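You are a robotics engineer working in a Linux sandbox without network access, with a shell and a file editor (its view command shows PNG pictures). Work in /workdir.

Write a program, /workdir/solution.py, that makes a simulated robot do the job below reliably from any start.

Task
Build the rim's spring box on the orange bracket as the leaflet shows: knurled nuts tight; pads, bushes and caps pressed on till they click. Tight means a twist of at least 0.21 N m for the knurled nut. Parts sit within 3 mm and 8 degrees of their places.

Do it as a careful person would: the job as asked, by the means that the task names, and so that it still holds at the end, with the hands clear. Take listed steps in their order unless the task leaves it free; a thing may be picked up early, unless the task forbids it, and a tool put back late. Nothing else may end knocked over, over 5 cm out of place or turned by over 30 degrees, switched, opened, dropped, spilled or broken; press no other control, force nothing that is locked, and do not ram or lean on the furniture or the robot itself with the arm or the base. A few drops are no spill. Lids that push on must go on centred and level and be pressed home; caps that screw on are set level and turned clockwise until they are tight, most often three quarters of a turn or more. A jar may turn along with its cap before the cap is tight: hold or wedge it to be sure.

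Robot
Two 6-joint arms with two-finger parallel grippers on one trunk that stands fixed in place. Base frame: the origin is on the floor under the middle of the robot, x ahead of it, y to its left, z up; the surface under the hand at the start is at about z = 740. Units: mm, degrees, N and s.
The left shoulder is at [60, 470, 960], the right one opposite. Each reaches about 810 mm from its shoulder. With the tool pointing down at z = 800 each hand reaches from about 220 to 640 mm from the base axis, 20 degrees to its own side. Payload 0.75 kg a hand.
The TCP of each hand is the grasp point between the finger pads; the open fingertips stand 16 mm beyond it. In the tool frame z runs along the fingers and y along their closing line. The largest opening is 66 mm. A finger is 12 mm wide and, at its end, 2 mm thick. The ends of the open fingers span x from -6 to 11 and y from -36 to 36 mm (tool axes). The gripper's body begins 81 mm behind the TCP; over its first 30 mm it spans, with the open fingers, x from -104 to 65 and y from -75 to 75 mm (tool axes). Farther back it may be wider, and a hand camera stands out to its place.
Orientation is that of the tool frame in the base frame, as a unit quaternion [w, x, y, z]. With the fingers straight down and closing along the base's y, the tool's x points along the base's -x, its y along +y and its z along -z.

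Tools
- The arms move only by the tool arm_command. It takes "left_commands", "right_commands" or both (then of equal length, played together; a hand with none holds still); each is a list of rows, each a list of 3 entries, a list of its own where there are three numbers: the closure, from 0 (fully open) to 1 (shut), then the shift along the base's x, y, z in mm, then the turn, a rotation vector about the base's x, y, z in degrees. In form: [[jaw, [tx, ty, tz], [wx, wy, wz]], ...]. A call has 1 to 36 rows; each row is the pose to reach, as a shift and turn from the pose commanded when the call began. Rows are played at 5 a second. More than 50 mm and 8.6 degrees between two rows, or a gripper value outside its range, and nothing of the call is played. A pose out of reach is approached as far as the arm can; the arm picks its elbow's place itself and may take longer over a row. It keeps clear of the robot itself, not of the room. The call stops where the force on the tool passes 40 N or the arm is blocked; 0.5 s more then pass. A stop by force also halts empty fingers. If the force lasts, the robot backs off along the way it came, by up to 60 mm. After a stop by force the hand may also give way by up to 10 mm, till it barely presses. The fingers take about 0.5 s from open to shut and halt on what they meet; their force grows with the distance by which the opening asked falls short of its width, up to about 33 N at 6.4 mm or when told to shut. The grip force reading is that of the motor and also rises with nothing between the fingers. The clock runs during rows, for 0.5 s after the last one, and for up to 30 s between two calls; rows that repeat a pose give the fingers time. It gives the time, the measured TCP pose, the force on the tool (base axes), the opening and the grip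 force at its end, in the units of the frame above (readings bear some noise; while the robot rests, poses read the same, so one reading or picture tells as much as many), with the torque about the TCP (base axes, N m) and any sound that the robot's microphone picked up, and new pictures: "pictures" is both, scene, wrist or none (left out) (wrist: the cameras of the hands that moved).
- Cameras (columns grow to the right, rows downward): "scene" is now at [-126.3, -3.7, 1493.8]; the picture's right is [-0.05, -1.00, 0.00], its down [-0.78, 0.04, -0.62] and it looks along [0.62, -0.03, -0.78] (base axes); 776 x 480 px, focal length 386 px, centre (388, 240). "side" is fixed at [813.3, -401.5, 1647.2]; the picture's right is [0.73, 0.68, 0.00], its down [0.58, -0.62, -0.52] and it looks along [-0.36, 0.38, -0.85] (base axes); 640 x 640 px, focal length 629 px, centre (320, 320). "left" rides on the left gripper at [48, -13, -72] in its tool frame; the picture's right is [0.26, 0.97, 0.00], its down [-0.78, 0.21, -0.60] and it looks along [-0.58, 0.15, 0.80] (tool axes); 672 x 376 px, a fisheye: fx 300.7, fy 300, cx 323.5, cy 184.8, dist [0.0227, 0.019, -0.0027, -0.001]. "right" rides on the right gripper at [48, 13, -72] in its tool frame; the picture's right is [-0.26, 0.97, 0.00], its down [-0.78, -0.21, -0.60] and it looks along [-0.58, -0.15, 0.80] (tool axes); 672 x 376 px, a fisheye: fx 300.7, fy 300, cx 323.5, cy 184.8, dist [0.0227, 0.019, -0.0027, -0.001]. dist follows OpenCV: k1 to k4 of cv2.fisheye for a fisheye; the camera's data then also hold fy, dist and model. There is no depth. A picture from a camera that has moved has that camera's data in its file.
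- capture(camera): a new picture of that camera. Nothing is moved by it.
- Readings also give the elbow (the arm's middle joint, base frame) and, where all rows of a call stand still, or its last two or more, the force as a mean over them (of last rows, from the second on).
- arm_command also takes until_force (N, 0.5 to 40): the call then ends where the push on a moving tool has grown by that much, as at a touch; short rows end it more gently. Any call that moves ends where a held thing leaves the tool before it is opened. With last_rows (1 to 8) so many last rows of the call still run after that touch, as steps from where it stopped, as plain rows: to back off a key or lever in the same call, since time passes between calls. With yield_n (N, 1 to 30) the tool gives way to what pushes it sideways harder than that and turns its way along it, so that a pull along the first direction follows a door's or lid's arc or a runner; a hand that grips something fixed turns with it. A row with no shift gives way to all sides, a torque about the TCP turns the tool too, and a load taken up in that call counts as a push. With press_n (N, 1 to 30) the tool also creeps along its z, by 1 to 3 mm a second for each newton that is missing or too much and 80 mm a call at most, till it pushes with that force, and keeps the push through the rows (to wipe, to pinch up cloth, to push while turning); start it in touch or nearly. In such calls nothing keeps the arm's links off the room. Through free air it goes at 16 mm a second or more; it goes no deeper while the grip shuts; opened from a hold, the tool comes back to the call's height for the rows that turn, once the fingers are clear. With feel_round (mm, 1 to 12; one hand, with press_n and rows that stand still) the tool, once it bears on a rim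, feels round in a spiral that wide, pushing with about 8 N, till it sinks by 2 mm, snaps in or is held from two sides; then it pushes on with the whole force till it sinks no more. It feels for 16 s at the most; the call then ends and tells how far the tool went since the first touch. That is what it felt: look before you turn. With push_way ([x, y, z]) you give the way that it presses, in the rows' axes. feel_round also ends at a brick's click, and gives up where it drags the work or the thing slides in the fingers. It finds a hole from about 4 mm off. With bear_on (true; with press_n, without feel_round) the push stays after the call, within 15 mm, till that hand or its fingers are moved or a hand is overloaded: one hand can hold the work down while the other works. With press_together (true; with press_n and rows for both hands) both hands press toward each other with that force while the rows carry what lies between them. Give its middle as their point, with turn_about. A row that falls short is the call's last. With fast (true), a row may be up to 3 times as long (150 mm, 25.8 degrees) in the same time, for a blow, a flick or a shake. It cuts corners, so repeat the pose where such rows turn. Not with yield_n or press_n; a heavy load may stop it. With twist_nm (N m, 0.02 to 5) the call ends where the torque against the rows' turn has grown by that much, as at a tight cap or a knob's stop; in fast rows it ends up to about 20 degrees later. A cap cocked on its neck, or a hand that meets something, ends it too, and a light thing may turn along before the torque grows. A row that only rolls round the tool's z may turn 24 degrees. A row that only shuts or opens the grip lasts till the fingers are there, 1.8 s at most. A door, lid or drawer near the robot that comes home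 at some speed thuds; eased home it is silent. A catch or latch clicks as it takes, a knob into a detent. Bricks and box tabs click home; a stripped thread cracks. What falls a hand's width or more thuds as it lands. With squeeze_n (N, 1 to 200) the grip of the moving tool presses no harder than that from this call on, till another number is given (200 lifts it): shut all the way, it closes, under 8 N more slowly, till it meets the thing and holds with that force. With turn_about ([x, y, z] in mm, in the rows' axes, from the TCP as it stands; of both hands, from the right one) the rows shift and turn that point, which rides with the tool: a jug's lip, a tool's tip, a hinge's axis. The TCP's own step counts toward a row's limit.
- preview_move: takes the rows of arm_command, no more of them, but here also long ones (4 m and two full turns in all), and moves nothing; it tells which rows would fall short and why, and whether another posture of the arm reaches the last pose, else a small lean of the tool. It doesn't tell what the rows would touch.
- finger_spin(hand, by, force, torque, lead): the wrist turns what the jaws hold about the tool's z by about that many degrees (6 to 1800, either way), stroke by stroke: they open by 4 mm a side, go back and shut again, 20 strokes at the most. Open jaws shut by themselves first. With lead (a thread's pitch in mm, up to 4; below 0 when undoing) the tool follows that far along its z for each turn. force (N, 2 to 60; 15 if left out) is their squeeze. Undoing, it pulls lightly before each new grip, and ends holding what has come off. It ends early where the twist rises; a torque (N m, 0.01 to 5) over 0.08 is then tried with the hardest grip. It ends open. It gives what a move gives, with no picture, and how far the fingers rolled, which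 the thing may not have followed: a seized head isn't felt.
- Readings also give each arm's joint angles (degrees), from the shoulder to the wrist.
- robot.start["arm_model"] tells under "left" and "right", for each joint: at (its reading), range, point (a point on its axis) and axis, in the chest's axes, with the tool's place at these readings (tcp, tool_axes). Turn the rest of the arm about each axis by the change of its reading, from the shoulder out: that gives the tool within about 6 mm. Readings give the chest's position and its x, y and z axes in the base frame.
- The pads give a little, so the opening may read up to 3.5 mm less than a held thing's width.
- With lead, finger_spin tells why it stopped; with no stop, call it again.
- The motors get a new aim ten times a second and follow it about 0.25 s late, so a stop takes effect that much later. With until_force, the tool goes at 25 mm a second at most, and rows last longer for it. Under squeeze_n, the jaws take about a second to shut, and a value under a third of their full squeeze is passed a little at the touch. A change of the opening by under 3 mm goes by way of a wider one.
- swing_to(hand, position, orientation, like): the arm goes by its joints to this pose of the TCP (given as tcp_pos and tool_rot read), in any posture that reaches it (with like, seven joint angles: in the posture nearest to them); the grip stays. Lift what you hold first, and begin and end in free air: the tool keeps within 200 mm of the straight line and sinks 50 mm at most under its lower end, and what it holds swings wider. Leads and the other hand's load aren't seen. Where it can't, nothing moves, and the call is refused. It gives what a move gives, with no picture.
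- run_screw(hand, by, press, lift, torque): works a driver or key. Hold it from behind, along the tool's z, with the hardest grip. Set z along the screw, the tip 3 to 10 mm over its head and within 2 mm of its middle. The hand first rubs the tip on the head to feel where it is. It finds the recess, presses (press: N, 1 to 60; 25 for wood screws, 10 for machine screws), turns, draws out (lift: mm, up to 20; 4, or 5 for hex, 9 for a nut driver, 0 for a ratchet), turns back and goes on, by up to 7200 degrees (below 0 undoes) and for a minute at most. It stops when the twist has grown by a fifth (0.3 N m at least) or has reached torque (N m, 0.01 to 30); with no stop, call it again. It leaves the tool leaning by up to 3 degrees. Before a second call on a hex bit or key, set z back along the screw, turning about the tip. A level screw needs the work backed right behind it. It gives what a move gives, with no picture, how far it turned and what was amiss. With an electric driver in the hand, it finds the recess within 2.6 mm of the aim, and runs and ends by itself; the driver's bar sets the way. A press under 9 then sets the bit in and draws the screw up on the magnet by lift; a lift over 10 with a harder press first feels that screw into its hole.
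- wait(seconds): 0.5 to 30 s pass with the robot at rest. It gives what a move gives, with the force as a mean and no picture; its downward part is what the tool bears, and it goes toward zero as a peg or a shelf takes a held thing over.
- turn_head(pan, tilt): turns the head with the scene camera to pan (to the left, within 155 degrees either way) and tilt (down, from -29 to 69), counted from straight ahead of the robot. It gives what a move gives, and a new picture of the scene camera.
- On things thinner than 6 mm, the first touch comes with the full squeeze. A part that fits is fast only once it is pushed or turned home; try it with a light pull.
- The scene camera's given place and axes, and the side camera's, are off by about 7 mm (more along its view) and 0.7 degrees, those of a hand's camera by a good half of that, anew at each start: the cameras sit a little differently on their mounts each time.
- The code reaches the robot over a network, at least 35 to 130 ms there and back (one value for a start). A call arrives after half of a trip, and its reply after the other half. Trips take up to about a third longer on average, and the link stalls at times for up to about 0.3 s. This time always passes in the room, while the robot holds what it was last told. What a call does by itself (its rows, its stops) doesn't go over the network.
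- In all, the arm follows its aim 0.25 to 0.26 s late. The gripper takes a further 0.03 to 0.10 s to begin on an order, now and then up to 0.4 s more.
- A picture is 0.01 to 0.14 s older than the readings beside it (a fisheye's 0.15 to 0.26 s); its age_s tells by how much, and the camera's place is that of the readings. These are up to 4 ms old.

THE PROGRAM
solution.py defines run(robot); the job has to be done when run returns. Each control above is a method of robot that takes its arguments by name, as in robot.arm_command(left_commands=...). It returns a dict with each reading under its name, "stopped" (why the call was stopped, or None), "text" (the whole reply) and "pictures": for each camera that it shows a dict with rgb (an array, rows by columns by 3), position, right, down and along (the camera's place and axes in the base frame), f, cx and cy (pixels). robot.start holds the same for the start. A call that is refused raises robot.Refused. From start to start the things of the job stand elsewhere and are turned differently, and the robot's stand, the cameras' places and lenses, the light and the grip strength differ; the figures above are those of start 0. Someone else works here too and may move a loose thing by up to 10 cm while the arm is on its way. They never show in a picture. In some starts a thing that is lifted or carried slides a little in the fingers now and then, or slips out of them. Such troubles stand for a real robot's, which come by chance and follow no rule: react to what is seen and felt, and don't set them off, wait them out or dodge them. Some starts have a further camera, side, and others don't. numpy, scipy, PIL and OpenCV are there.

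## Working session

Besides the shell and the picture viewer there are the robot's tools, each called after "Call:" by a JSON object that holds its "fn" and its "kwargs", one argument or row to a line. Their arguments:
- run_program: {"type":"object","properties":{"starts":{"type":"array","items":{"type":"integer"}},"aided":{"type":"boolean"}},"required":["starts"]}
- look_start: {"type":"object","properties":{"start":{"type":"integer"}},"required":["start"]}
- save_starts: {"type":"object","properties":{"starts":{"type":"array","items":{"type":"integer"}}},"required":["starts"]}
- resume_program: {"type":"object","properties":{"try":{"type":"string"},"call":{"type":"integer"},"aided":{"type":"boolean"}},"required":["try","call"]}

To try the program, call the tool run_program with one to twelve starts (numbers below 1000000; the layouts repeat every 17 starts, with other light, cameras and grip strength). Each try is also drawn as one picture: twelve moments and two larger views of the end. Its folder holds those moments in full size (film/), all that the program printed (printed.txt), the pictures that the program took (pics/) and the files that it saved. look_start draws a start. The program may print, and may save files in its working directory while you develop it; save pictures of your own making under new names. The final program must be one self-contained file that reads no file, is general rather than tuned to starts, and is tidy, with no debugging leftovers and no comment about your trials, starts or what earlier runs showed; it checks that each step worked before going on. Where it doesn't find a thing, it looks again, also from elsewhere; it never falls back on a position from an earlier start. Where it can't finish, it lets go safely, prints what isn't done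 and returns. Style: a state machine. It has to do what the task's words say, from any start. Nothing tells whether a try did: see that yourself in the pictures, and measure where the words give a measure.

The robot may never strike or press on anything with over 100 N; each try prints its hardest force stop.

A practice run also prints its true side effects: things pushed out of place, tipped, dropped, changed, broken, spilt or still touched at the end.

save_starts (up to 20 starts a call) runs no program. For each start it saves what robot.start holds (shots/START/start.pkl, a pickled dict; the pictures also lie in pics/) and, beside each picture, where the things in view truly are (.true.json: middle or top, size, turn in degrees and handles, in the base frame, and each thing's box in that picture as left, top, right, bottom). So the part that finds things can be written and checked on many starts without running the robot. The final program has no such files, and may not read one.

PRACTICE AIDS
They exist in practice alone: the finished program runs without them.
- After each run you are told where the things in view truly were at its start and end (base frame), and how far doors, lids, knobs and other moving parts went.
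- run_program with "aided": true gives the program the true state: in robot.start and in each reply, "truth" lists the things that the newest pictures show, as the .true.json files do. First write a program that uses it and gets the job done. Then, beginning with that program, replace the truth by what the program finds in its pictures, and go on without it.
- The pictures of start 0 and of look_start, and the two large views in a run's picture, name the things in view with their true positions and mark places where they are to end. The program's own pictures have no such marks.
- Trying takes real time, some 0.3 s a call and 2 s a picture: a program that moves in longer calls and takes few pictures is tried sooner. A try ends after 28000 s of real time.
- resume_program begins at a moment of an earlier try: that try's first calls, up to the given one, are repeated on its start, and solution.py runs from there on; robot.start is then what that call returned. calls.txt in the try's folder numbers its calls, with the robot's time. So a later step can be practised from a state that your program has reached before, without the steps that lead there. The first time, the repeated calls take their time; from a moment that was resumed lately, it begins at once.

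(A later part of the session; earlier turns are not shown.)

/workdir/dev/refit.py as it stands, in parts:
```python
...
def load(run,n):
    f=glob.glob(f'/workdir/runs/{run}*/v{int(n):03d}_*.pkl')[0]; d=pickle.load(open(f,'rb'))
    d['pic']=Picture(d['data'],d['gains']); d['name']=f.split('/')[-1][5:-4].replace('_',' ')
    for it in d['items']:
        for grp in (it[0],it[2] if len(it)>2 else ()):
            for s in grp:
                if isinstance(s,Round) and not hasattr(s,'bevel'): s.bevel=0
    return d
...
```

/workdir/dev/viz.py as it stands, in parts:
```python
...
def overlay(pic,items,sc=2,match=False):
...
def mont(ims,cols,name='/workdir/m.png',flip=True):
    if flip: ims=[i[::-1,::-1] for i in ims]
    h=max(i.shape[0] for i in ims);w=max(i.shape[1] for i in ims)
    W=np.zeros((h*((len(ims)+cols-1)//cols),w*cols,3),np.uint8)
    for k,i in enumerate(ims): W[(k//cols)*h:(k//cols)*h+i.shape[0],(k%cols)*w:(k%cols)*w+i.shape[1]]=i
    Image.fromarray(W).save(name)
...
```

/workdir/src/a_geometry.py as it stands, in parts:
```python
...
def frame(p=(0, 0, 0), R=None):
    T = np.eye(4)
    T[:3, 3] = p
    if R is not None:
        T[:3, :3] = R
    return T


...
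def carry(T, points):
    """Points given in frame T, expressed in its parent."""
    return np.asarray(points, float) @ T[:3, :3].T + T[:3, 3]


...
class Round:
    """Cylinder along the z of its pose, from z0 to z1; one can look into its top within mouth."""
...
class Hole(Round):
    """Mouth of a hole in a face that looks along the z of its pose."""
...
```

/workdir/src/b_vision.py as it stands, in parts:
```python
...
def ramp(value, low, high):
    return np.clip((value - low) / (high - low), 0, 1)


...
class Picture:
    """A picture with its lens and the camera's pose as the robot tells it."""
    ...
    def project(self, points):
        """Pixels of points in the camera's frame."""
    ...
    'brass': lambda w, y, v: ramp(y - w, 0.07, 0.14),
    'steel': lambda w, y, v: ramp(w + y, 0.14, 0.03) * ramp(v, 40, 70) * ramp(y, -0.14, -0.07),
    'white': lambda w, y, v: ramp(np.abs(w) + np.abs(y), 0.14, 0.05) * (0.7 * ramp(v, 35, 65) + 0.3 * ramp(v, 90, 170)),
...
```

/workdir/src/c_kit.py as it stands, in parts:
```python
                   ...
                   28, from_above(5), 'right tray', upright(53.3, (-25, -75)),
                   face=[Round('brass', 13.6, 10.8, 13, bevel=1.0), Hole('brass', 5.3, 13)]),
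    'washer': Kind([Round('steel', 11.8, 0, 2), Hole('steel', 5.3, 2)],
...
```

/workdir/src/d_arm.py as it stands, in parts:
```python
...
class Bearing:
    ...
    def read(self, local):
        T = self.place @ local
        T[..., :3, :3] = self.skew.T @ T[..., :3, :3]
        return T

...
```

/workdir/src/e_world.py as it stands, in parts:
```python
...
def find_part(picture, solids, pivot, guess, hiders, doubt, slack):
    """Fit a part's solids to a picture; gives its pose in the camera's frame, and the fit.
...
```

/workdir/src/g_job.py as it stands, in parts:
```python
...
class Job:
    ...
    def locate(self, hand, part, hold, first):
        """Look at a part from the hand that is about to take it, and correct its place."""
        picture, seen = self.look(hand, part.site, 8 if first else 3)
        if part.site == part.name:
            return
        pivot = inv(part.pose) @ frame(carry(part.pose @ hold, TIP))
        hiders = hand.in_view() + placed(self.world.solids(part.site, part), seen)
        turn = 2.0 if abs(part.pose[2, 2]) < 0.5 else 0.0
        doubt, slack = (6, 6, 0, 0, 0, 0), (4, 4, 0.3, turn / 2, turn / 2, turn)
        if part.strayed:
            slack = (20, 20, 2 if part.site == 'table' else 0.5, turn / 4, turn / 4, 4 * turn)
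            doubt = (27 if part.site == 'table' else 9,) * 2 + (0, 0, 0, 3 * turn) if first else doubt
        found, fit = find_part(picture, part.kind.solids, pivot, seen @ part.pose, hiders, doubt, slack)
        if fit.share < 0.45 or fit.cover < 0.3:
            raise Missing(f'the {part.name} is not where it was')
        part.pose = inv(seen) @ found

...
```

```bash
cd /workdir; cat > dev/t_face.py <<'E'
import sys,glob,collections,os; sys.path.insert(0,'/workdir/dev')
from viz import *
from e_world import *
import e_world; e_world.log=lambda *a:None; e_world.keep=lambda *a,**k:None
ims=[]
for run,v,name,z,true in [('043_start3',260,'keeper',68.5,0),('043_start3',279,'keeper',68.5,4.5),('043_start10',275,'keeper',68.5,0),('043_start10',294,'keeper',68.5,0)]:
    d=pickle.load(open(glob.glob(f'/workdir/runs/{run}/v{v:03d}_*')[0],'rb')); b=pickle.load(open(glob.glob(f'/workdir/runs/{run}/v{v-1:03d}_*')[0],'rb'))
    solids,pose,hid=d['items'][0]; seen=b['items'][0][1]
    pic=Picture(d['data'],d['gains']); loc=inv(seen)@pose
    seat=frame((22,28*np.sign(loc[1,3]),z))
    span=(-6,6)
    half, guess = np.ptp(span) / 2, seen @ seat @ frame(np.mean(span) * UP)
    found, fit = find_part(pic, KINDS[name].face, frame(), guess, hid, (1.5, 1.5, half, 0, 0, 0), (0.7, 0.7, half, 1, 1, 1))
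    c=pic.project(carry(found,(0,0,12))).round().astype(int); S=4
    for items in ([(KINDS[name].face,found,hid)],[(KINDS[name].face,seen@seat@frame(true*UP),hid),(SITE_SHAPES['bracket'][-4:-2],seen)]):
        im=overlay(pic,items,S); ims.append(im[(c[1]-45)*S:(c[1]+50)*S,(c[0]-48)*S:(c[0]+48)*S])
mont(ims[::2]+ims[1::2],4)
E
timeout 500 python3 dev/t_face.py
```

```text
(no output)
```

View /workdir/m.png

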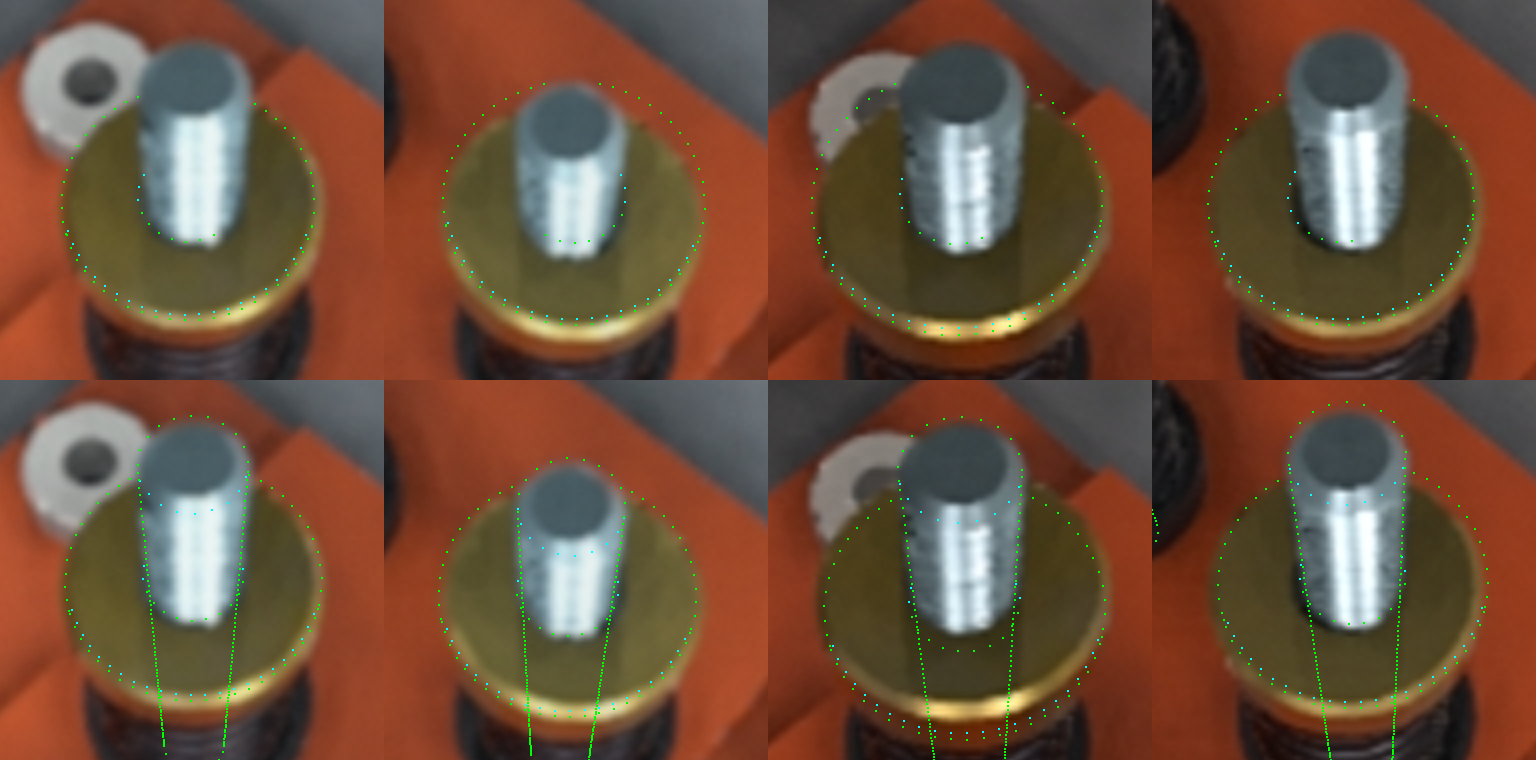

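```bash
cd /workdir; python3 - <<'E'
p='src/c_kit.py'; s=open(p).read()
s=s.replace("face=[Round('brass', 13.6, 10.8, 13, bevel=1.0), Hole('brass', 5.3, 13)]","face=[Round('olive', 13.8, 11, 13, bevel=1.0), Hole('olive', 5.3, 13)]")
open(p,'w').write(s)
p='src/b_vision.py'; s=open(p).read()
s=s.replace("""    'steel': lambda""","""    'olive': lambda w, y, v: ramp(y, 0.05, 0.11) * ramp(w, 0.24, 0.15),
    'steel': lambda""")
open(p,'w').write(s)
E
sed -i 's/^    c=pic.project/    print(untwist(inv(seen@seat)@found),round(fit.share,2),round(fit.cover,2),fit.count)\n    c=pic.project/' dev/t_face.py; python3 dev/t_face.py
```

```text
[-0.61 -0.44  0.02  0.21 -0.22 -0.  ] 0.89 0.97 74
[ 0.39 -0.2   3.12  0.16  0.3  -0.  ] 0.82 0.96 78
[ 0.26  0.73  3.28 -0.54  0.38  0.  ] 0.82 0.97 76
[-0.79  0.47 -1.57 -0.14 -0.19  0.  ] 0.86 0.97 73
```

View /workdir/m.png

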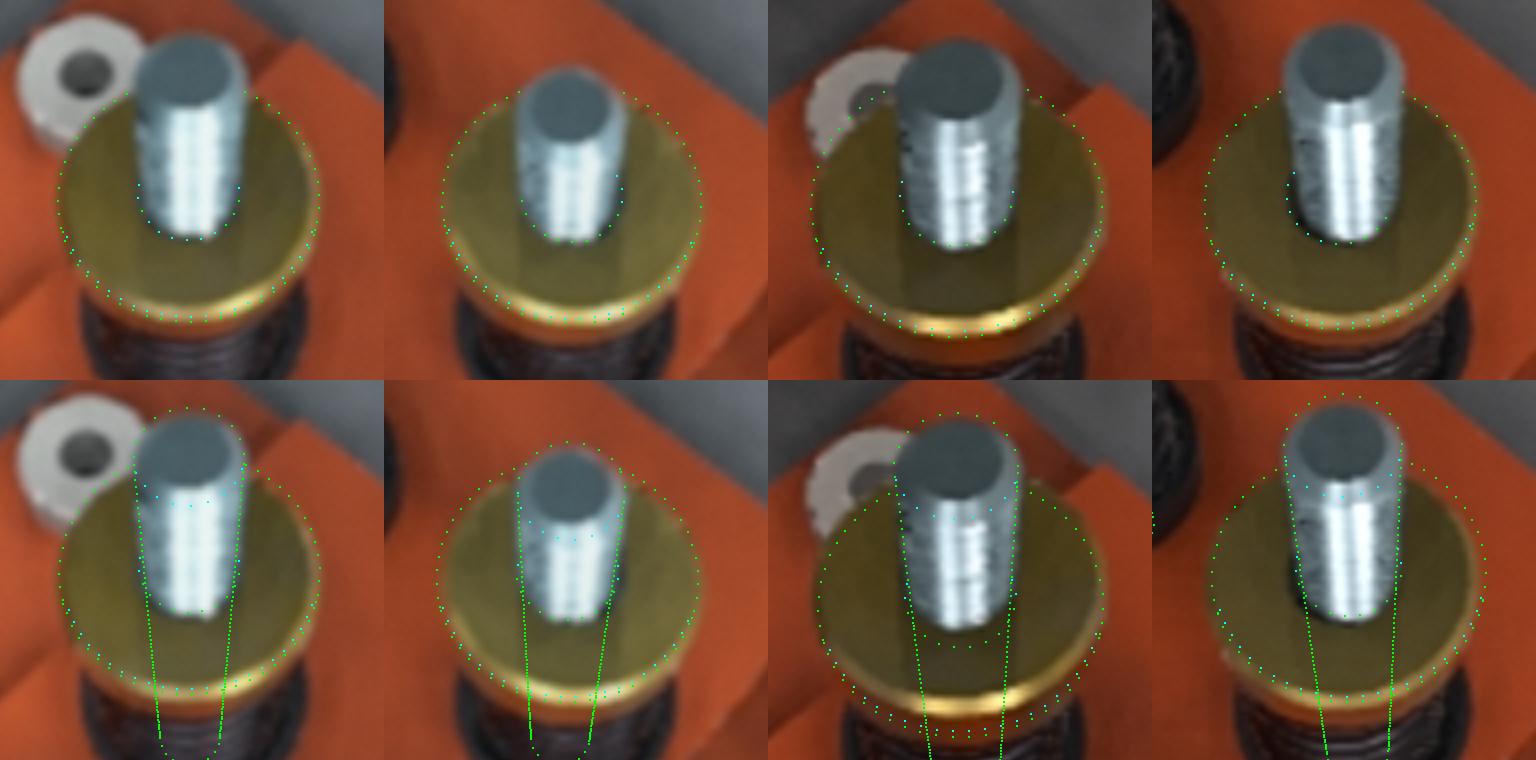

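```bash
cd /workdir; sed -i 's/if fit.share < 0.45 or fit.cover < 0.3:/if fit.share < 0.45 or fit.cover < 0.2:/' src/g_job.py; python3 -c "
import sys; sys.path.insert(0,'src'); import i_machine"; rm -rf src_041
```

```text
(no output)
```

Call:
{"fn": "run_program", "kwargs": {
  "starts": [0,1,2,3,4,5,6,7,8,9,10,11],
  "aided": true
}}

```text
start 0: the program ran to its end; ended at 764 s after 449 calls; force stops 0; side effects: none; picture: runs/044_start0/film.png
truly, at the start (base frame, mm): rim bracket middle [587.0, 13.0, 794.0], turned -82.0 degrees; rocker plate middle [647.0, 245.0, 754.0], turned -95.0 degrees; hinge pin middle [671.0, -267.0, 770.0], turned 0.0 degrees; spring cup middle [471.0, 290.0, 757.0], turned -117.0 degrees; coil spring middle [574.0, -196.0, 774.0], turned -99.0 degrees; spring keeper middle [559.0, -295.0, 758.0], turned -99.0 degrees; keeper washer middle [521.0, -188.0, 761.0], turned -99.0 degrees; spring cup middle [448.0, 245.0, 757.0], turned -117.0 degrees; coil spring middle [566.0, -245.0, 774.0], turned -29.0 degrees; spring keeper middle [551.0, -344.0, 758.0], turned -99.0 degrees; keeper washer middle [514.0, -238.0, 761.0], turned -99.0 degrees; pin cap middle [670.0, -147.0, 770.0], turned 0.0 degrees; bump pad middle [447.0, 358.0, 760.0], turned -117.0 degrees; mounting bush middle [402.0, 269.0, 759.0], turned -117.0 degrees; knurled nut middle [507.0, -287.0, 758.0], turned -99.0 degrees; thread cap middle [463.0, -230.0, 759.0], turned -99.0 degrees
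truly, at the end (base frame, mm): rim bracket middle [306.0, -5.0, 794.0], turned -92.0 degrees; rocker plate middle [311.0, -4.0, 775.0], turned -92.0 degrees; hinge pin middle [256.0, -1.0, 771.0], turned -3.0 degrees; spring cup middle [471.0, 289.0, 757.0], turned -117.0 degrees; coil spring middle [574.0, -196.0, 774.0], turned -99.0 degrees; spring keeper middle [559.0, -295.0, 758.0], turned -99.0 degrees; keeper washer middle [521.0, -188.0, 761.0], turned -99.0 degrees; spring cup middle [448.0, 245.0, 757.0], turned -117.0 degrees; coil spring middle [566.0, -245.0, 774.0], turned -29.0 degrees; spring keeper middle [551.0, -344.0, 758.0], turned -99.0 degrees; keeper washer middle [514.0, -238.0, 761.0], turned -99.0 degrees; pin cap middle [260.0, 64.0, 771.0], turned -3.0 degrees; bump pad middle [363.0, -37.0, 753.0], turned 96.0 degrees; mounting bush middle [348.0, -80.0, 748.0], turned -140.0 degrees; knurled nut middle [507.0, -287.0, 758.0], turned -99.0 degrees; thread cap middle [463.0, -230.0, 759.0], turned -99.0 degrees
Not done, since the bracket is not where it was: pin cap, cup, cup, spring, spring, keeper, keeper, washer, washer, nut, nut, thread cap, thread cap

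start 1: the program ran to its end; ended at 896 s after 468 calls; force stops 7, the hardest at 50 N; side effects: sb pad0 is still touched; picture: runs/044_start1/film.png
truly, at the start (base frame, mm): rim bracket middle [576.0, 32.0, 794.0], turned -97.0 degrees; rocker plate middle [664.0, 211.0, 754.0], turned -83.0 degrees; hinge pin middle [658.0, -282.0, 770.0], turned -22.0 degrees; spring cup middle [486.0, 287.0, 757.0], turned -106.0 degrees; coil spring middle [545.0, -131.0, 774.0], turned -93.0 degrees; spring keeper middle [540.0, -231.0, 758.0], turned -93.0 degrees; keeper washer middle [492.0, -128.0, 761.0], turned -93.0 degrees; spring cup middle [472.0, 239.0, 757.0], turned -106.0 degrees; coil spring middle [542.0, -181.0, 774.0], turned -23.0 degrees; spring keeper middle [537.0, -281.0, 758.0], turned -93.0 degrees; keeper washer middle [489.0, -178.0, 761.0], turned -93.0 degrees; pin cap middle [703.0, -171.0, 770.0], turned -22.0 degrees; bump pad middle [450.0, 349.0, 760.0], turned -106.0 degrees; mounting bush middle [422.0, 253.0, 759.0], turned -106.0 degrees; knurled nut middle [487.0, -228.0, 758.0], turned -93.0 degrees; thread cap middle [437.0, -176.0, 759.0], turned -93.0 degrees
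truly, at the end (base frame, mm): rim bracket middle [261.0, 12.0, 794.0], turned -81.0 degrees; rocker plate middle [664.0, 211.0, 754.0], turned -83.0 degrees; hinge pin middle [658.0, -282.0, 770.0], turned -22.0 degrees; spring cup middle [487.0, 287.0, 757.0], turned -106.0 degrees; coil spring middle [545.0, -131.0, 774.0], turned -93.0 degrees; spring keeper middle [540.0, -231.0, 758.0], turned -93.0 degrees; keeper washer middle [492.0, -128.0, 761.0], turned -93.0 degrees; spring cup middle [473.0, 239.0, 757.0], turned -106.0 degrees; coil spring middle [542.0, -181.0, 774.0], turned -23.0 degrees; spring keeper middle [537.0, -281.0, 758.0], turned -93.0 degrees; keeper washer middle [489.0, -178.0, 761.0], turned -93.0 degrees; pin cap middle [703.0, -171.0, 770.0], turned -22.0 degrees; bump pad middle [324.0, -7.0, 756.0], turned 86.0 degrees; mounting bush middle [317.0, -54.0, 748.0], turned -117.0 degrees; knurled nut middle [487.0, -228.0, 758.0], turned -93.0 degrees; thread cap middle [437.0, -176.0, 759.0], turned -93.0 degrees
Not done, since the left arm was stopped in row 3 (left hand): the force on the tool passed its limit at 44 N (the readings are from after the stop); the commanded pose is now the measured one: pad, rocker, pin, pin cap, cup, cup, spring, spring, keeper, keeper, washer, washer, nut, nut, thread cap, thread cap

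start 2: the program ran to its end; ended at 1743 s after 871 calls; force stops 2, the hardest at 51 N; side effects: none; picture: runs/044_start2/film.png
truly, at the start (base frame, mm): rim bracket middle [532.0, -4.0, 794.0], turned -78.0 degrees; rocker plate middle [666.0, 257.0, 754.0], turned -58.0 degrees; hinge pin middle [695.0, -197.0, 770.0], turned 12.0 degrees; spring cup middle [492.0, 307.0, 757.0], turned -86.0 degrees; coil spring middle [511.0, -158.0, 774.0], turned -89.0 degrees; spring keeper middle [514.0, -258.0, 758.0], turned -89.0 degrees; keeper washer middle [458.0, -160.0, 761.0], turned -89.0 degrees; spring cup middle [495.0, 257.0, 757.0], turned -86.0 degrees; coil spring middle [512.0, -208.0, 774.0], turned -19.0 degrees; spring keeper middle [515.0, -308.0, 758.0], turned -89.0 degrees; keeper washer middle [459.0, -210.0, 761.0], turned -89.0 degrees; pin cap middle [671.0, -79.0, 770.0], turned 12.0 degrees; bump pad middle [437.0, 353.0, 760.0], turned -86.0 degrees; mounting bush middle [443.0, 253.0, 759.0], turned -86.0 degrees; knurled nut middle [461.0, -260.0, 758.0], turned -89.0 degrees; thread cap middle [408.0, -211.0, 759.0], turned -89.0 degrees
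truly, at the end (base frame, mm): rim bracket middle [308.0, 7.0, 794.0], turned -92.0 degrees; rocker plate middle [312.0, 7.0, 775.0], turned -92.0 degrees; hinge pin middle [257.0, 10.0, 771.0], turned -2.0 degrees; spring cup middle [329.0, -21.0, 770.0], turned -116.0 degrees; coil spring middle [331.0, 35.0, 790.0], turned -74.0 degrees; spring keeper middle [330.0, 34.0, 814.0], turned -55.0 degrees; keeper washer middle [331.0, 34.0, 822.0], turned -85.0 degrees; spring cup middle [331.0, 35.0, 770.0], turned -14.0 degrees; coil spring middle [328.0, -21.0, 791.0], turned 15.0 degrees; spring keeper middle [329.0, -21.0, 815.0], turned -50.0 degrees; keeper washer middle [329.0, -22.0, 822.0], turned -48.0 degrees; pin cap middle [260.0, 75.0, 771.0], turned -2.0 degrees; bump pad middle [365.0, -25.0, 753.0], turned 92.0 degrees; mounting bush middle [350.0, -69.0, 748.0], turned -103.0 degrees; knurled nut middle [331.0, 34.0, 829.0], turned -26.0 degrees; thread cap middle [406.0, -211.0, 759.0], turned -88.0 degrees
Not done, since the nut is not where it was: nut, nut, thread cap, thread cap

start 3: the program ran to its end; ended at 1422 s after 739 calls; force stops 0; side effects: none; picture: runs/044_start3/film.png
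truly, at the start (base frame, mm): rim bracket middle [578.0, 8.0, 794.0], turned -91.0 degrees; rocker plate middle [659.0, 203.0, 754.0], turned -107.0 degrees; hinge pin middle [609.0, -300.0, 770.0], turned 17.0 degrees; spring cup middle [470.0, 271.0, 757.0], turned -63.0 degrees; coil spring middle [427.0, -147.0, 774.0], turned -70.0 degrees; spring keeper middle [460.0, -241.0, 758.0], turned -70.0 degrees; keeper washer middle [377.0, -165.0, 761.0], turned -70.0 degrees; spring cup middle [492.0, 226.0, 757.0], turned -63.0 degrees; coil spring middle [443.0, -194.0, 774.0], turned 0.0 degrees; spring keeper middle [477.0, -289.0, 758.0], turned -70.0 degrees; keeper washer middle [394.0, -212.0, 761.0], turned -70.0 degrees; pin cap middle [573.0, -186.0, 770.0], turned 17.0 degrees; bump pad middle [401.0, 292.0, 760.0], turned -63.0 degrees; mounting bush middle [446.0, 203.0, 759.0], turned -63.0 degrees; knurled nut middle [410.0, -259.0, 758.0], turned -70.0 degrees; thread cap middle [345.0, -230.0, 759.0], turned -70.0 degrees
truly, at the end (base frame, mm): rim bracket middle [315.0, -3.0, 794.0], turned -90.0 degrees; rocker plate middle [320.0, -4.0, 775.0], turned -90.0 degrees; hinge pin middle [264.0, -2.0, 771.0], turned -180.0 degrees; spring cup middle [470.0, 271.0, 757.0], turned -63.0 degrees; coil spring middle [427.0, -147.0, 774.0], turned -70.0 degrees; spring keeper middle [460.0, -241.0, 758.0], turned -70.0 degrees; keeper washer middle [377.0, -165.0, 761.0], turned -70.0 degrees; spring cup middle [492.0, 226.0, 757.0], turned -63.0 degrees; coil spring middle [443.0, -194.0, 774.0], turned 0.0 degrees; spring keeper middle [477.0, -289.0, 758.0], turned -70.0 degrees; keeper washer middle [394.0, -212.0, 761.0], turned -70.0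 degrees; pin cap middle [264.0, 63.0, 771.0], turned -180.0 degrees; bump pad middle [373.0, -33.0, 753.0], turned 147.0 degrees; mounting bush middle [361.0, -77.0, 748.0], turned -78.0 degrees; knurled nut middle [410.0, -259.0, 758.0], turned -70.0 degrees; thread cap middle [345.0, -230.0, 759.0], turned -70.0 degrees
Not done, since the bracket is not where it was: pin cap, cup, cup, spring, spring, keeper, keeper, washer, washer, nut, nut, thread cap, thread cap

start 4: the program crashed; ended at 1694 s after 733 calls; force stops 0; side effects: none; picture: runs/044_start4/film.png
truly, at the start (base frame, mm): rim bracket middle [609.0, 28.0, 794.0], turned -85.0 degrees; rocker plate middle [659.0, 229.0, 754.0], turned -76.0 degrees; hinge pin middle [676.0, -246.0, 770.0], turned -12.0 degrees; spring cup middle [479.0, 324.0, 757.0], turned -69.0 degrees; coil spring middle [521.0, -153.0, 774.0], turned -64.0 degrees; spring keeper middle [565.0, -243.0, 758.0], turned -64.0 degrees; keeper washer middle [473.0, -176.0, 761.0], turned -64.0 degrees; spring cup middle [497.0, 278.0, 757.0], turned -69.0 degrees; coil spring middle [543.0, -198.0, 774.0], turned 6.0 degrees; spring keeper middle [586.0, -288.0, 758.0], turned -64.0 degrees; keeper washer middle [495.0, -221.0, 761.0], turned -64.0 degrees; pin cap middle [700.0, -128.0, 770.0], turned -12.0 degrees; bump pad middle [413.0, 353.0, 760.0], turned -69.0 degrees; mounting bush middle [448.0, 259.0, 759.0], turned -69.0 degrees; knurled nut middle [517.0, -266.0, 758.0], turned -64.0 degrees; thread cap middle [448.0, -244.0, 759.0], turned -64.0 degrees
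truly, at the end (base frame, mm): rim bracket middle [316.0, 4.0, 794.0], turned -92.0 degrees; rocker plate middle [321.0, 4.0, 775.0], turned -92.0 degrees; hinge pin middle [266.0, 7.0, 771.0], turned -2.0 degrees; spring cup middle [337.0, -26.0, 770.0], turned -99.0 degrees; coil spring middle [339.0, 30.0, 791.0], turned -72.0 degrees; spring keeper middle [565.0, -243.0, 758.0], turned -64.0 degrees; keeper washer middle [473.0, -176.0, 761.0], turned -64.0 degrees; spring cup middle [339.0, 30.0, 770.0], turned -14.0 degrees; coil spring middle [337.0, -25.0, 791.0], turned 36.0 degrees; spring keeper middle [586.0, -288.0, 758.0], turned -64.0 degrees; keeper washer middle [495.0, -221.0, 761.0], turned -64.0 degrees; pin cap middle [269.0, 72.0, 771.0], turned -2.0 degrees; bump pad middle [373.0, -28.0, 753.0], turned 137.0 degrees; mounting bush middle [359.0, -72.0, 748.0], turned -94.0 degrees; knurled nut middle [517.0, -266.0, 758.0], turned -64.0 degrees; thread cap middle [448.0, -244.0, 759.0], turned -64.0 degrees
Traceback (most recent call last):
  File "/workdir/src/i_machine.py", line 244, in run
    Assembly(robot).run()
    ~~~~~~~~~~~~~~~~~~~^^
  File "/workdir/src/i_machine.py", line 47, in run
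    state = getattr(self, state.name.lower())()
  File "/workdir/src/i_machine.py", line 220, in search
    if job.hunt(part, now.last_place):
       ~~~~~~~~^^^^^^^^^^^^^^^^^^^^^^
  File "/workdir/src/g_job.py", line 148, in hunt
    finds = self.look_for(self.nearer_hand(point), part, point, 125)
  File "/workdir/src/g_job.py", line 107, in look_for
    score, pose = identify(picture, part.kind, views[site] @ frame(foot), scene)
                  ~~~~~~~~^^^^^^^^^^^^^^^^^^^^^^^^^^^^^^^^^^^^^^^^^^^^^^^^^^^^^^
  File "/workdir/src/e_world.py", line 219, in identify
    proof = evidence(picture, solids, fit.pose, hiders) / (2 * np.pi * kind.radius + 2 * kind.height)
            ~~~~~~~~^^^^^^^^^^^^^^^^^^^^^^^^^^^^^^^^^^^
  File "/workdir/src/b_vision.py", line 211, in evidence
    colour = sample(picture.rgb, pixels[:, None] + np.arange(-2, 3)[:, None] * normals[:, None])
  File "/workdir/src/b_vision.py", line 82, in sample
    values = cv2.remap(image, pixels[..., 0], pixels[..., 1], cv2.INTER_LINEAR, borderMode=cv2.BORDER_REPLICATE)
cv2.error: OpenCV(4.12.0) /io/opencv/modules/imgproc/src/imgwarp.cpp:1703: error: (-215:Assertion failed) !_map1.empty() in function 'remap'

start 5: the program ran to its end; ended at 847 s after 484 calls; force stops 0; side effects: none; picture: runs/044_start5/film.png
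truly, at the start (base frame, mm): rim bracket middle [567.0, 8.0, 794.0], turned -95.0 degrees; rocker plate middle [653.0, 211.0, 754.0], turned -95.0 degrees; hinge pin middle [699.0, -232.0, 770.0], turned 3.0 degrees; spring cup middle [504.0, 279.0, 757.0], turned -106.0 degrees; coil spring middle [589.0, -201.0, 774.0], turned -110.0 degrees; spring keeper middle [554.0, -295.0, 758.0], turned -110.0 degrees; keeper washer middle [540.0, -182.0, 761.0], turned -110.0 degrees; spring cup middle [491.0, 231.0, 757.0], turned -106.0 degrees; coil spring middle [572.0, -248.0, 774.0], turned -40.0 degrees; spring keeper middle [537.0, -341.0, 758.0], turned -110.0 degrees; keeper washer middle [522.0, -229.0, 761.0], turned -110.0 degrees; pin cap middle [692.0, -112.0, 770.0], turned 3.0 degrees; bump pad middle [468.0, 341.0, 760.0], turned -106.0 degrees; mounting bush middle [441.0, 245.0, 759.0], turned -106.0 degrees; knurled nut middle [505.0, -276.0, 758.0], turned -110.0 degrees; thread cap middle [473.0, -211.0, 759.0], turned -110.0 degrees
truly, at the end (base frame, mm): rim bracket middle [313.0, -9.0, 794.0], turned -92.0 degrees; rocker plate middle [319.0, -8.0, 775.0], turned -93.0 degrees; hinge pin middle [264.0, -5.0, 771.0], turned 178.0 degrees; spring cup middle [504.0, 279.0, 757.0], turned -106.0 degrees; coil spring middle [589.0, -201.0, 774.0], turned -110.0 degrees; spring keeper middle [554.0, -295.0, 758.0], turned -110.0 degrees; keeper washer middle [540.0, -182.0, 761.0], turned -110.0 degrees; spring cup middle [491.0, 231.0, 757.0], turned -106.0 degrees; coil spring middle [572.0, -248.0, 774.0], turned -40.0 degrees; spring keeper middle [537.0, -341.0, 758.0], turned -110.0 degrees; keeper washer middle [522.0, -229.0, 761.0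], turned -110.0 degrees; pin cap middle [266.0, 60.0, 771.0], turned -2.0 degrees; bump pad middle [370.0, -40.0, 753.0], turned 95.0 degrees; mounting bush middle [356.0, -84.0, 748.0], turned -127.0 degrees; knurled nut middle [505.0, -276.0, 758.0], turned -110.0 degrees; thread cap middle [473.0, -211.0, 759.0], turned -110.0 degrees
Not done, since the bracket is not where it was: pin cap, cup, cup, spring, spring, keeper, keeper, washer, washer, nut, nut, thread cap, thread cap

start 6: the program ran to its end; ended at 789 s after 454 calls; force stops 0; side effects: none; picture: runs/044_start6/film.png
truly, at the start (base frame, mm): rim bracket middle [529.0, 14.0, 794.0], turned -88.0 degrees; rocker plate middle [666.0, 245.0, 754.0], turned -78.0 degrees; hinge pin middle [688.0, -220.0, 770.0], turned -1.0 degrees; spring cup middle [501.0, 324.0, 757.0], turned -99.0 degrees; coil spring middle [580.0, -182.0, 774.0], turned -96.0 degrees; spring keeper middle [571.0, -281.0, 758.0], turned -96.0 degrees; keeper washer middle [527.0, -177.0, 761.0], turned -96.0 degrees; spring cup middle [493.0, 274.0, 757.0], turned -99.0 degrees; coil spring middle [575.0, -232.0, 774.0], turned -26.0 degrees; spring keeper middle [566.0, -331.0, 758.0], turned -96.0 degrees; keeper washer middle [523.0, -226.0, 761.0], turned -96.0 degrees; pin cap middle [689.0, -100.0, 770.0], turned -1.0 degrees; bump pad middle [457.0, 381.0, 760.0], turned -99.0 degrees; mounting bush middle [442.0, 282.0, 759.0], turned -99.0 degrees; knurled nut middle [518.0, -276.0, 758.0], turned -96.0 degrees; thread cap middle [471.0, -221.0, 759.0], turned -96.0 degrees
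truly, at the end (base frame, mm): rim bracket middle [310.0, -4.0, 794.0], turned -91.0 degrees; rocker plate middle [315.0, -4.0, 775.0], turned -91.0 degrees; hinge pin middle [259.0, -1.0, 771.0], turned -1.0 degrees; spring cup middle [501.0, 324.0, 757.0], turned -99.0 degrees; coil spring middle [580.0, -182.0, 774.0], turned -96.0 degrees; spring keeper middle [571.0, -281.0, 758.0], turned -96.0 degrees; keeper washer middle [527.0, -177.0, 761.0], turned -96.0 degrees; spring cup middle [493.0, 274.0, 757.0], turned -99.0 degrees; coil spring middle [575.0, -232.0, 774.0], turned -26.0 degrees; spring keeper middle [566.0, -331.0, 758.0], turned -96.0 degrees; keeper washer middle [523.0, -226.0, 761.0], turned -96.0 degrees; pin cap middle [261.0, 64.0, 771.0], turned 179.0 degrees; bump pad middle [367.0, -35.0, 753.0], turned 107.0 degrees; mounting bush middle [353.0, -79.0, 748.0], turned -126.0 degrees; knurled nut middle [518.0, -276.0, 758.0], turned -96.0 degrees; thread cap middle [471.0, -221.0, 759.0], turned -96.0 degrees
Not done, since the bracket is not where it was: pin cap, cup, cup, spring, spring, keeper, keeper, washer, washer, nut, nut, thread cap, thread cap

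start 7: the program ran to its end; ended at 1490 s after 815 calls; force stops 0; side effects: none; picture: runs/044_start7/film.png
truly, at the start (base frame, mm): rim bracket middle [596.0, 30.0, 794.0], turned -98.0 degrees; rocker plate middle [650.0, 253.0, 754.0], turned -93.0 degrees; hinge pin middle [670.0, -273.0, 770.0], turned 1.0 degrees; spring cup middle [509.0, 313.0, 757.0], turned -93.0 degrees; coil spring middle [588.0, -150.0, 774.0], turned -85.0 degrees; spring keeper middle [597.0, -249.0, 758.0], turned -85.0 degrees; keeper washer middle [535.0, -155.0, 761.0], turned -85.0 degrees; spring cup middle [507.0, 263.0, 757.0], turned -93.0 degrees; coil spring middle [592.0, -199.0, 774.0], turned -15.0 degrees; spring keeper middle [602.0, -299.0, 758.0], turned -85.0 degrees; keeper washer middle [540.0, -204.0, 761.0], turned -85.0 degrees; pin cap middle [667.0, -153.0, 770.0], turned 1.0 degrees; bump pad middle [460.0, 365.0, 760.0], turned -93.0 degrees; mounting bush middle [455.0, 265.0, 759.0], turned -93.0 degrees; knurled nut middle [544.0, -254.0, 758.0], turned -85.0 degrees; thread cap middle [488.0, -209.0, 759.0], turned -85.0 degrees
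truly, at the end (base frame, mm): rim bracket middle [330.0, -15.0, 794.0], turned -91.0 degrees; rocker plate middle [335.0, -14.0, 775.0], turned -91.0 degrees; hinge pin middle [280.0, -12.0, 771.0], turned -2.0 degrees; spring cup middle [352.0, -43.0, 770.0], turned -114.0 degrees; coil spring middle [352.0, 12.0, 791.0], turned -78.0 degrees; spring keeper middle [352.0, 13.0, 815.0], turned -49.0 degrees; keeper washer middle [352.0, 13.0, 822.0], turned -72.0 degrees; spring cup middle [352.0, 12.0, 770.0], turned -15.0 degrees; coil spring middle [351.0, -43.0, 791.0], turned 14.0 degrees; spring keeper middle [351.0, -43.0, 815.0], turned -46.0 degrees; keeper washer middle [526.0, -203.0, 761.0], turned -96.0 degrees; pin cap middle [282.0, 52.0, 771.0], turned 178.0 degrees; bump pad middle [387.0, -46.0, 753.0], turned 107.0 degrees; mounting bush middle [374.0, -90.0, 748.0], turned -119.0 degrees; knurled nut middle [522.0, -256.0, 758.0], turned -95.0 degrees; thread cap middle [476.0, -197.0, 759.0], turned -98.0 degrees
Not done, since the washer is not where it was: washer, nut, nut, thread cap, thread cap

start 8: the program ran to its end; ended at 1729 s after 833 calls; force stops 1, the hardest at 40 N; side effects: none; picture: runs/044_start8/film.png
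truly, at the start (base frame, mm): rim bracket middle [533.0, 28.0, 794.0], turned -81.0 degrees; rocker plate middle [666.0, 206.0, 754.0], turned -83.0 degrees; hinge pin middle [690.0, -240.0, 770.0], turned 9.0 degrees; spring cup middle [516.0, 289.0, 757.0], turned -107.0 degrees; coil spring middle [578.0, -149.0, 774.0], turned -90.0 degrees; spring keeper middle [577.0, -249.0, 758.0], turned -90.0 degrees; keeper washer middle [525.0, -148.0, 761.0], turned -90.0 degrees; spring cup middle [502.0, 241.0, 757.0], turned -107.0 degrees; coil spring middle [578.0, -199.0, 774.0], turned -20.0 degrees; spring keeper middle [577.0, -299.0, 758.0], turned -90.0 degrees; keeper washer middle [525.0, -198.0, 761.0], turned -90.0 degrees; pin cap middle [671.0, -121.0, 770.0], turned 9.0 degrees; bump pad middle [480.0, 352.0, 760.0], turned -107.0 degrees; mounting bush middle [452.0, 256.0, 759.0], turned -107.0 degrees; knurled nut middle [524.0, -248.0, 758.0], turned -90.0 degrees; thread cap middle [473.0, -198.0, 759.0], turned -90.0 degrees
truly, at the end (base frame, mm): rim bracket middle [319.0, -7.0, 794.0], turned -91.0 degrees; rocker plate middle [324.0, -6.0, 775.0], turned -91.0 degrees; hinge pin middle [270.0, -9.0, 771.0], turned -1.0 degrees; spring cup middle [516.0, 290.0, 757.0], turned -107.0 degrees; coil spring middle [578.0, -149.0, 774.0], turned -90.0 degrees; spring keeper middle [577.0, -249.0, 758.0], turned -90.0 degrees; keeper washer middle [525.0, -148.0, 761.0], turned -90.0 degrees; spring cup middle [502.0, 242.0, 757.0], turned -107.0 degrees; coil spring middle [578.0, -199.0, 774.0], turned -20.0 degrees; spring keeper middle [577.0, -299.0, 758.0], turned -90.0 degrees; keeper washer middle [525.0, -198.0, 761.0], turned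 -90.0 degrees; pin cap middle [493.0, -3.0, 749.0], turned -120.0 degrees; bump pad middle [376.0, -38.0, 753.0], turned 95.0 degrees; mounting bush middle [363.0, -82.0, 748.0], turned -125.0 degrees; knurled nut middle [524.0, -248.0, 758.0], turned -90.0 degrees; thread cap middle [473.0, -198.0, 759.0], turned -90.0 degrees
Not done, since the right hand has come down on something: pin cap, cup, cup, spring, spring, keeper, keeper, washer, washer, nut, nut, thread cap, thread cap

start 9: the program ran to its end; ended at 1851 s after 910 calls; force stops 0; side effects: none; picture: runs/044_start9/film.png
truly, at the start (base frame, mm): rim bracket middle [550.0, 27.0, 794.0], turned -92.0 degrees; rocker plate middle [668.0, 248.0, 754.0], turned -99.0 degrees; hinge pin middle [667.0, -246.0, 770.0], turned -10.0 degrees; spring cup middle [485.0, 297.0, 757.0], turned -91.0 degrees; coil spring middle [574.0, -157.0, 774.0], turned -93.0 degrees; spring keeper middle [568.0, -257.0, 758.0], turned -93.0 degrees; keeper washer middle [521.0, -154.0, 761.0], turned -93.0 degrees; spring cup middle [484.0, 247.0, 757.0], turned -91.0 degrees; coil spring middle [571.0, -207.0, 774.0], turned -23.0 degrees; spring keeper middle [565.0, -307.0, 758.0], turned -93.0 degrees; keeper washer middle [518.0, -204.0, 761.0], turned -93.0 degrees; pin cap middle [689.0, -128.0, 770.0], turned -10.0 degrees; bump pad middle [434.0, 348.0, 760.0], turned -91.0 degrees; mounting bush middle [432.0, 248.0, 759.0], turned -91.0 degrees; knurled nut middle [515.0, -254.0, 758.0], turned -93.0 degrees; thread cap middle [466.0, -201.0, 759.0], turned -93.0 degrees
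truly, at the end (base frame, mm): rim bracket middle [321.0, 0.0, 794.0], turned -96.0 degrees; rocker plate middle [326.0, 1.0, 775.0], turned -96.0 degrees; hinge pin middle [270.0, -9.0, 771.0], turned 175.0 degrees; spring cup middle [485.0, 296.0, 757.0], turned -91.0 degrees; coil spring middle [574.0, -157.0, 774.0], turned -93.0 degrees; spring keeper middle [568.0, -257.0, 758.0], turned -93.0 degrees; keeper washer middle [521.0, -154.0, 761.0], turned -93.0 degrees; spring cup middle [484.0, 246.0, 757.0], turned -91.0 degrees; coil spring middle [571.0, -207.0, 774.0], turned -23.0 degrees; spring keeper middle [565.0, -307.0, 758.0], turned -93.0 degrees; keeper washer middle [518.0, -204.0, 761.0], turned -93.0 degrees; pin cap middle [479.0, -2.0, 749.0], turned -125.0 degrees; bump pad middle [376.0, -35.0, 753.0], turned 97.0 degrees; mounting bush middle [358.0, -78.0, 748.0], turned -114.0 degrees; knurled nut middle [515.0, -254.0, 758.0], turned -93.0 degrees; thread cap middle [466.0, -201.0, 759.0], turned -93.0 degrees
Not done, since the pin cap does not click: pin cap, cup, cup, spring, spring, keeper, keeper, washer, washer, nut, nut, thread cap, thread cap

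start 10: the program ran to its end; ended at 763 s after 448 calls; force stops 0; side effects: none; picture: runs/044_start10/film.png
truly, at the start (base frame, mm): rim bracket middle [619.0, 29.0, 794.0], turned -89.0 degrees; rocker plate middle [651.0, 238.0, 754.0], turned -99.0 degrees; hinge pin middle [628.0, -278.0, 770.0], turned 14.0 degrees; spring cup middle [483.0, 246.0, 757.0], turned -95.0 degrees; coil spring middle [482.0, -114.0, 774.0], turned -80.0 degrees; spring keeper middle [499.0, -213.0, 758.0], turned -80.0 degrees; keeper washer middle [430.0, -123.0, 761.0], turned -80.0 degrees; spring cup middle [479.0, 196.0, 757.0], turned -95.0 degrees; coil spring middle [490.0, -163.0, 774.0], turned -10.0 degrees; spring keeper middle [507.0, -262.0, 758.0], turned -80.0 degrees; keeper washer middle [438.0, -172.0, 761.0], turned -80.0 degrees; pin cap middle [600.0, -162.0, 770.0], turned 14.0 degrees; bump pad middle [435.0, 300.0, 760.0], turned -95.0 degrees; mounting bush middle [427.0, 201.0, 759.0], turned -95.0 degrees; knurled nut middle [447.0, -221.0, 758.0], turned -80.0 degrees; thread cap middle [387.0, -181.0, 759.0], turned -80.0 degrees
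truly, at the end (base frame, mm): rim bracket middle [324.0, -1.0, 794.0], turned -92.0 degrees; rocker plate middle [328.0, 0.0, 776.0], turned -93.0 degrees; hinge pin middle [274.0, 3.0, 771.0], turned -3.0 degrees; spring cup middle [462.0, 246.0, 757.0], turned -108.0 degrees; coil spring middle [482.0, -116.0, 774.0], turned -80.0 degrees; spring keeper middle [499.0, -215.0, 758.0], turned -80.0 degrees; keeper washer middle [430.0, -125.0, 761.0], turned -80.0 degrees; spring cup middle [446.0, 199.0, 757.0], turned -109.0 degrees; coil spring middle [490.0, -165.0, 774.0], turned -10.0 degrees; spring keeper middle [507.0, -264.0, 758.0], turned -80.0 degrees; keeper washer middle [438.0, -174.0, 761.0], turned -80.0 degrees; pin cap middle [277.0, 68.0, 771.0], turned 177.0 degrees; bump pad middle [380.0, -33.0, 753.0], turned 92.0 degrees; mounting bush middle [366.0, -77.0, 748.0], turned -124.0 degrees; knurled nut middle [447.0, -224.0, 758.0], turned -80.0 degrees; thread cap middle [387.0, -183.0, 759.0], turned -80.0 degrees
Not done, since the bracket is not where it was: pin cap, cup, cup, spring, spring, keeper, keeper, washer, washer, nut, nut, thread cap, thread cap

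start 11: the program ran to its end; ended at 684 s after 412 calls; force stops 0; side effects: none; picture: runs/044_start11/film.png
truly, at the start (base frame, mm): rim bracket middle [541.0, 26.0, 794.0], turned -115.0 degrees; rocker plate middle [669.0, 242.0, 754.0], turned -101.0 degrees; hinge pin middle [677.0, -262.0, 770.0], turned -4.0 degrees; spring cup middle [443.0, 305.0, 757.0], turned -80.0 degrees; coil spring middle [493.0, -182.0, 774.0], turned -57.0 degrees; spring keeper middle [548.0, -266.0, 758.0], turned -57.0 degrees; keeper washer middle [449.0, -211.0, 761.0], turned -57.0 degrees; spring cup middle [452.0, 256.0, 757.0], turned -80.0 degrees; coil spring middle [521.0, -224.0, 774.0], turned 13.0 degrees; spring keeper middle [575.0, -308.0, 758.0], turned -57.0 degrees; keeper washer middle [476.0, -253.0, 761.0], turned -57.0 degrees; pin cap middle [686.0, -143.0, 770.0], turned -4.0 degrees; bump pad middle [383.0, 345.0, 760.0], turned -80.0 degrees; mounting bush middle [401.0, 247.0, 759.0], turned -80.0 degrees; knurled nut middle [504.0, -295.0, 758.0], turned -57.0 degrees; thread cap middle [433.0, -282.0, 759.0], turned -57.0 degrees
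truly, at the end (base frame, mm): rim bracket middle [317.0, 2.0, 794.0], turned -91.0 degrees; rocker plate middle [322.0, 1.0, 775.0], turned -91.0 degrees; hinge pin middle [267.0, 5.0, 771.0], turned -2.0 degrees; spring cup middle [443.0, 305.0, 757.0], turned -80.0 degrees; coil spring middle [493.0, -182.0, 774.0], turned -57.0 degrees; spring keeper middle [548.0, -266.0, 758.0], turned -57.0 degrees; keeper washer middle [449.0, -211.0, 761.0], turned -57.0 degrees; spring cup middle [452.0, 256.0, 757.0], turned -80.0 degrees; coil spring middle [521.0, -224.0, 774.0], turned 13.0 degrees; spring keeper middle [575.0, -308.0, 758.0], turned -57.0 degrees; keeper washer middle [476.0, -253.0, 761.0], turned -57.0 degrees; pin cap middle [269.0, 70.0, 771.0], turned -2.0 degrees; bump pad middle [374.0, -29.0, 753.0], turned -175.0 degrees; mounting bush middle [360.0, -73.0, 748.0], turned -92.0 degrees; knurled nut middle [504.0, -295.0, 758.0], turned -57.0 degrees; thread cap middle [433.0, -282.0, 759.0], turned -57.0 degrees
Not done, since the bracket is not where it was: pin cap, cup, cup, spring, spring, keeper, keeper, washer, washer, nut, nut, thread cap, thread cap
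```

```bash
cd /workdir; N=5 W=70 ./S 044; grep -h "END cpu" runs/044*/log.txt | tr '\n' ' '
```

```text
044_start0 steps=6 #156 the pad is not where it was|#366 the pin does not go home|#378 the bracket is not where it was|#386 the bracket is not where it was|#394 the bracket is not where it was|
044_start1 steps=3 #51 the bracket is not where it was|#90 the left arm does not reach|#100 the bracket is not where it was|#147 the bracket is not where it was|#171 the bracket is not where it was|
044_start2 steps=15 #739 the right hand has come down on something|#778 the nut is not on its stud|#801 the right arm was stopped in row 8 (right hand): the force on the|#825 the right arm was stopped in row 9 (right hand): the force on the|#845 the nut is not where it was|
044_start3 steps=6 #30 the left arm was stopped in row 1 (left hand): the held thing left|#59 the bracket is not where it was|#147 the pad is not where it was|#410 the pin cap does not click|#447 the pin cap does not click|
044_start4 steps=10 #34 the left arm was stopped in row 6 (left hand): the held thing left|#74 the bracket is not where it was|#511 the spring is not on its seat|#532 the right arm does not reach|#591 the spring is not where it was|
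044_start5 steps=6 #272 the bracket is not where it was|#300 the pin is not on its seat|#401 the pin does not go home|#413 the bracket is not where it was|#421 the bracket is not where it was|
044_start6 steps=6 #39 the bracket is not where it was|#371 the pin does not go home|#383 the bracket is not where it was|#391 the bracket is not where it was|#399 the bracket is not where it was|
044_start7 steps=14 #549 the right hand has come down on something|#667 the washer was missed|#687 the washer was missed|#706 the washer was missed|#722 the washer is not where it was|
044_start8 steps=6 #361 the pin cap does not click|#397 the pin cap does not click|#456 the right hand has come down on something|#555 the left arm was stopped in row 19 (left hand): the force on the |#731 the pin cap does not click|
044_start9 steps=6 #105 the pad is not where it was|#380 the pin cap does not click|#415 the pin cap does not click|#447 the right hand has come down on something|#568 the pin cap does not click|
044_start10 steps=6 #365 the pin does not go home|#377 the bracket is not where it was|#385 the bracket is not where it was|#393 the bracket is not where it was|#401 the bracket is not where it was|
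044_start11 steps=6 #329 the pin does not go home|#341 the bracket is not where it was|#349 the bracket is not where it was|#357 the bracket is not where it was|#365 the bracket is not where it was|
[ 763.9 #449] END cpu 109 [ 895.7 #468] END cpu 184 [ 763.3 #448] END cpu 112 [ 684.3 #412] END cpu 93 [1742.5 #871] END cpu 246 [1421.9 #739] END cpu 243 [ 846.8 #484] END cpu 130 [ 788.6 #454] END cpu 120 [1490.3 #815] END cpu 229 [1728.5 #833] END cpu 289 [1850.8 #910] END cpu 304 
```

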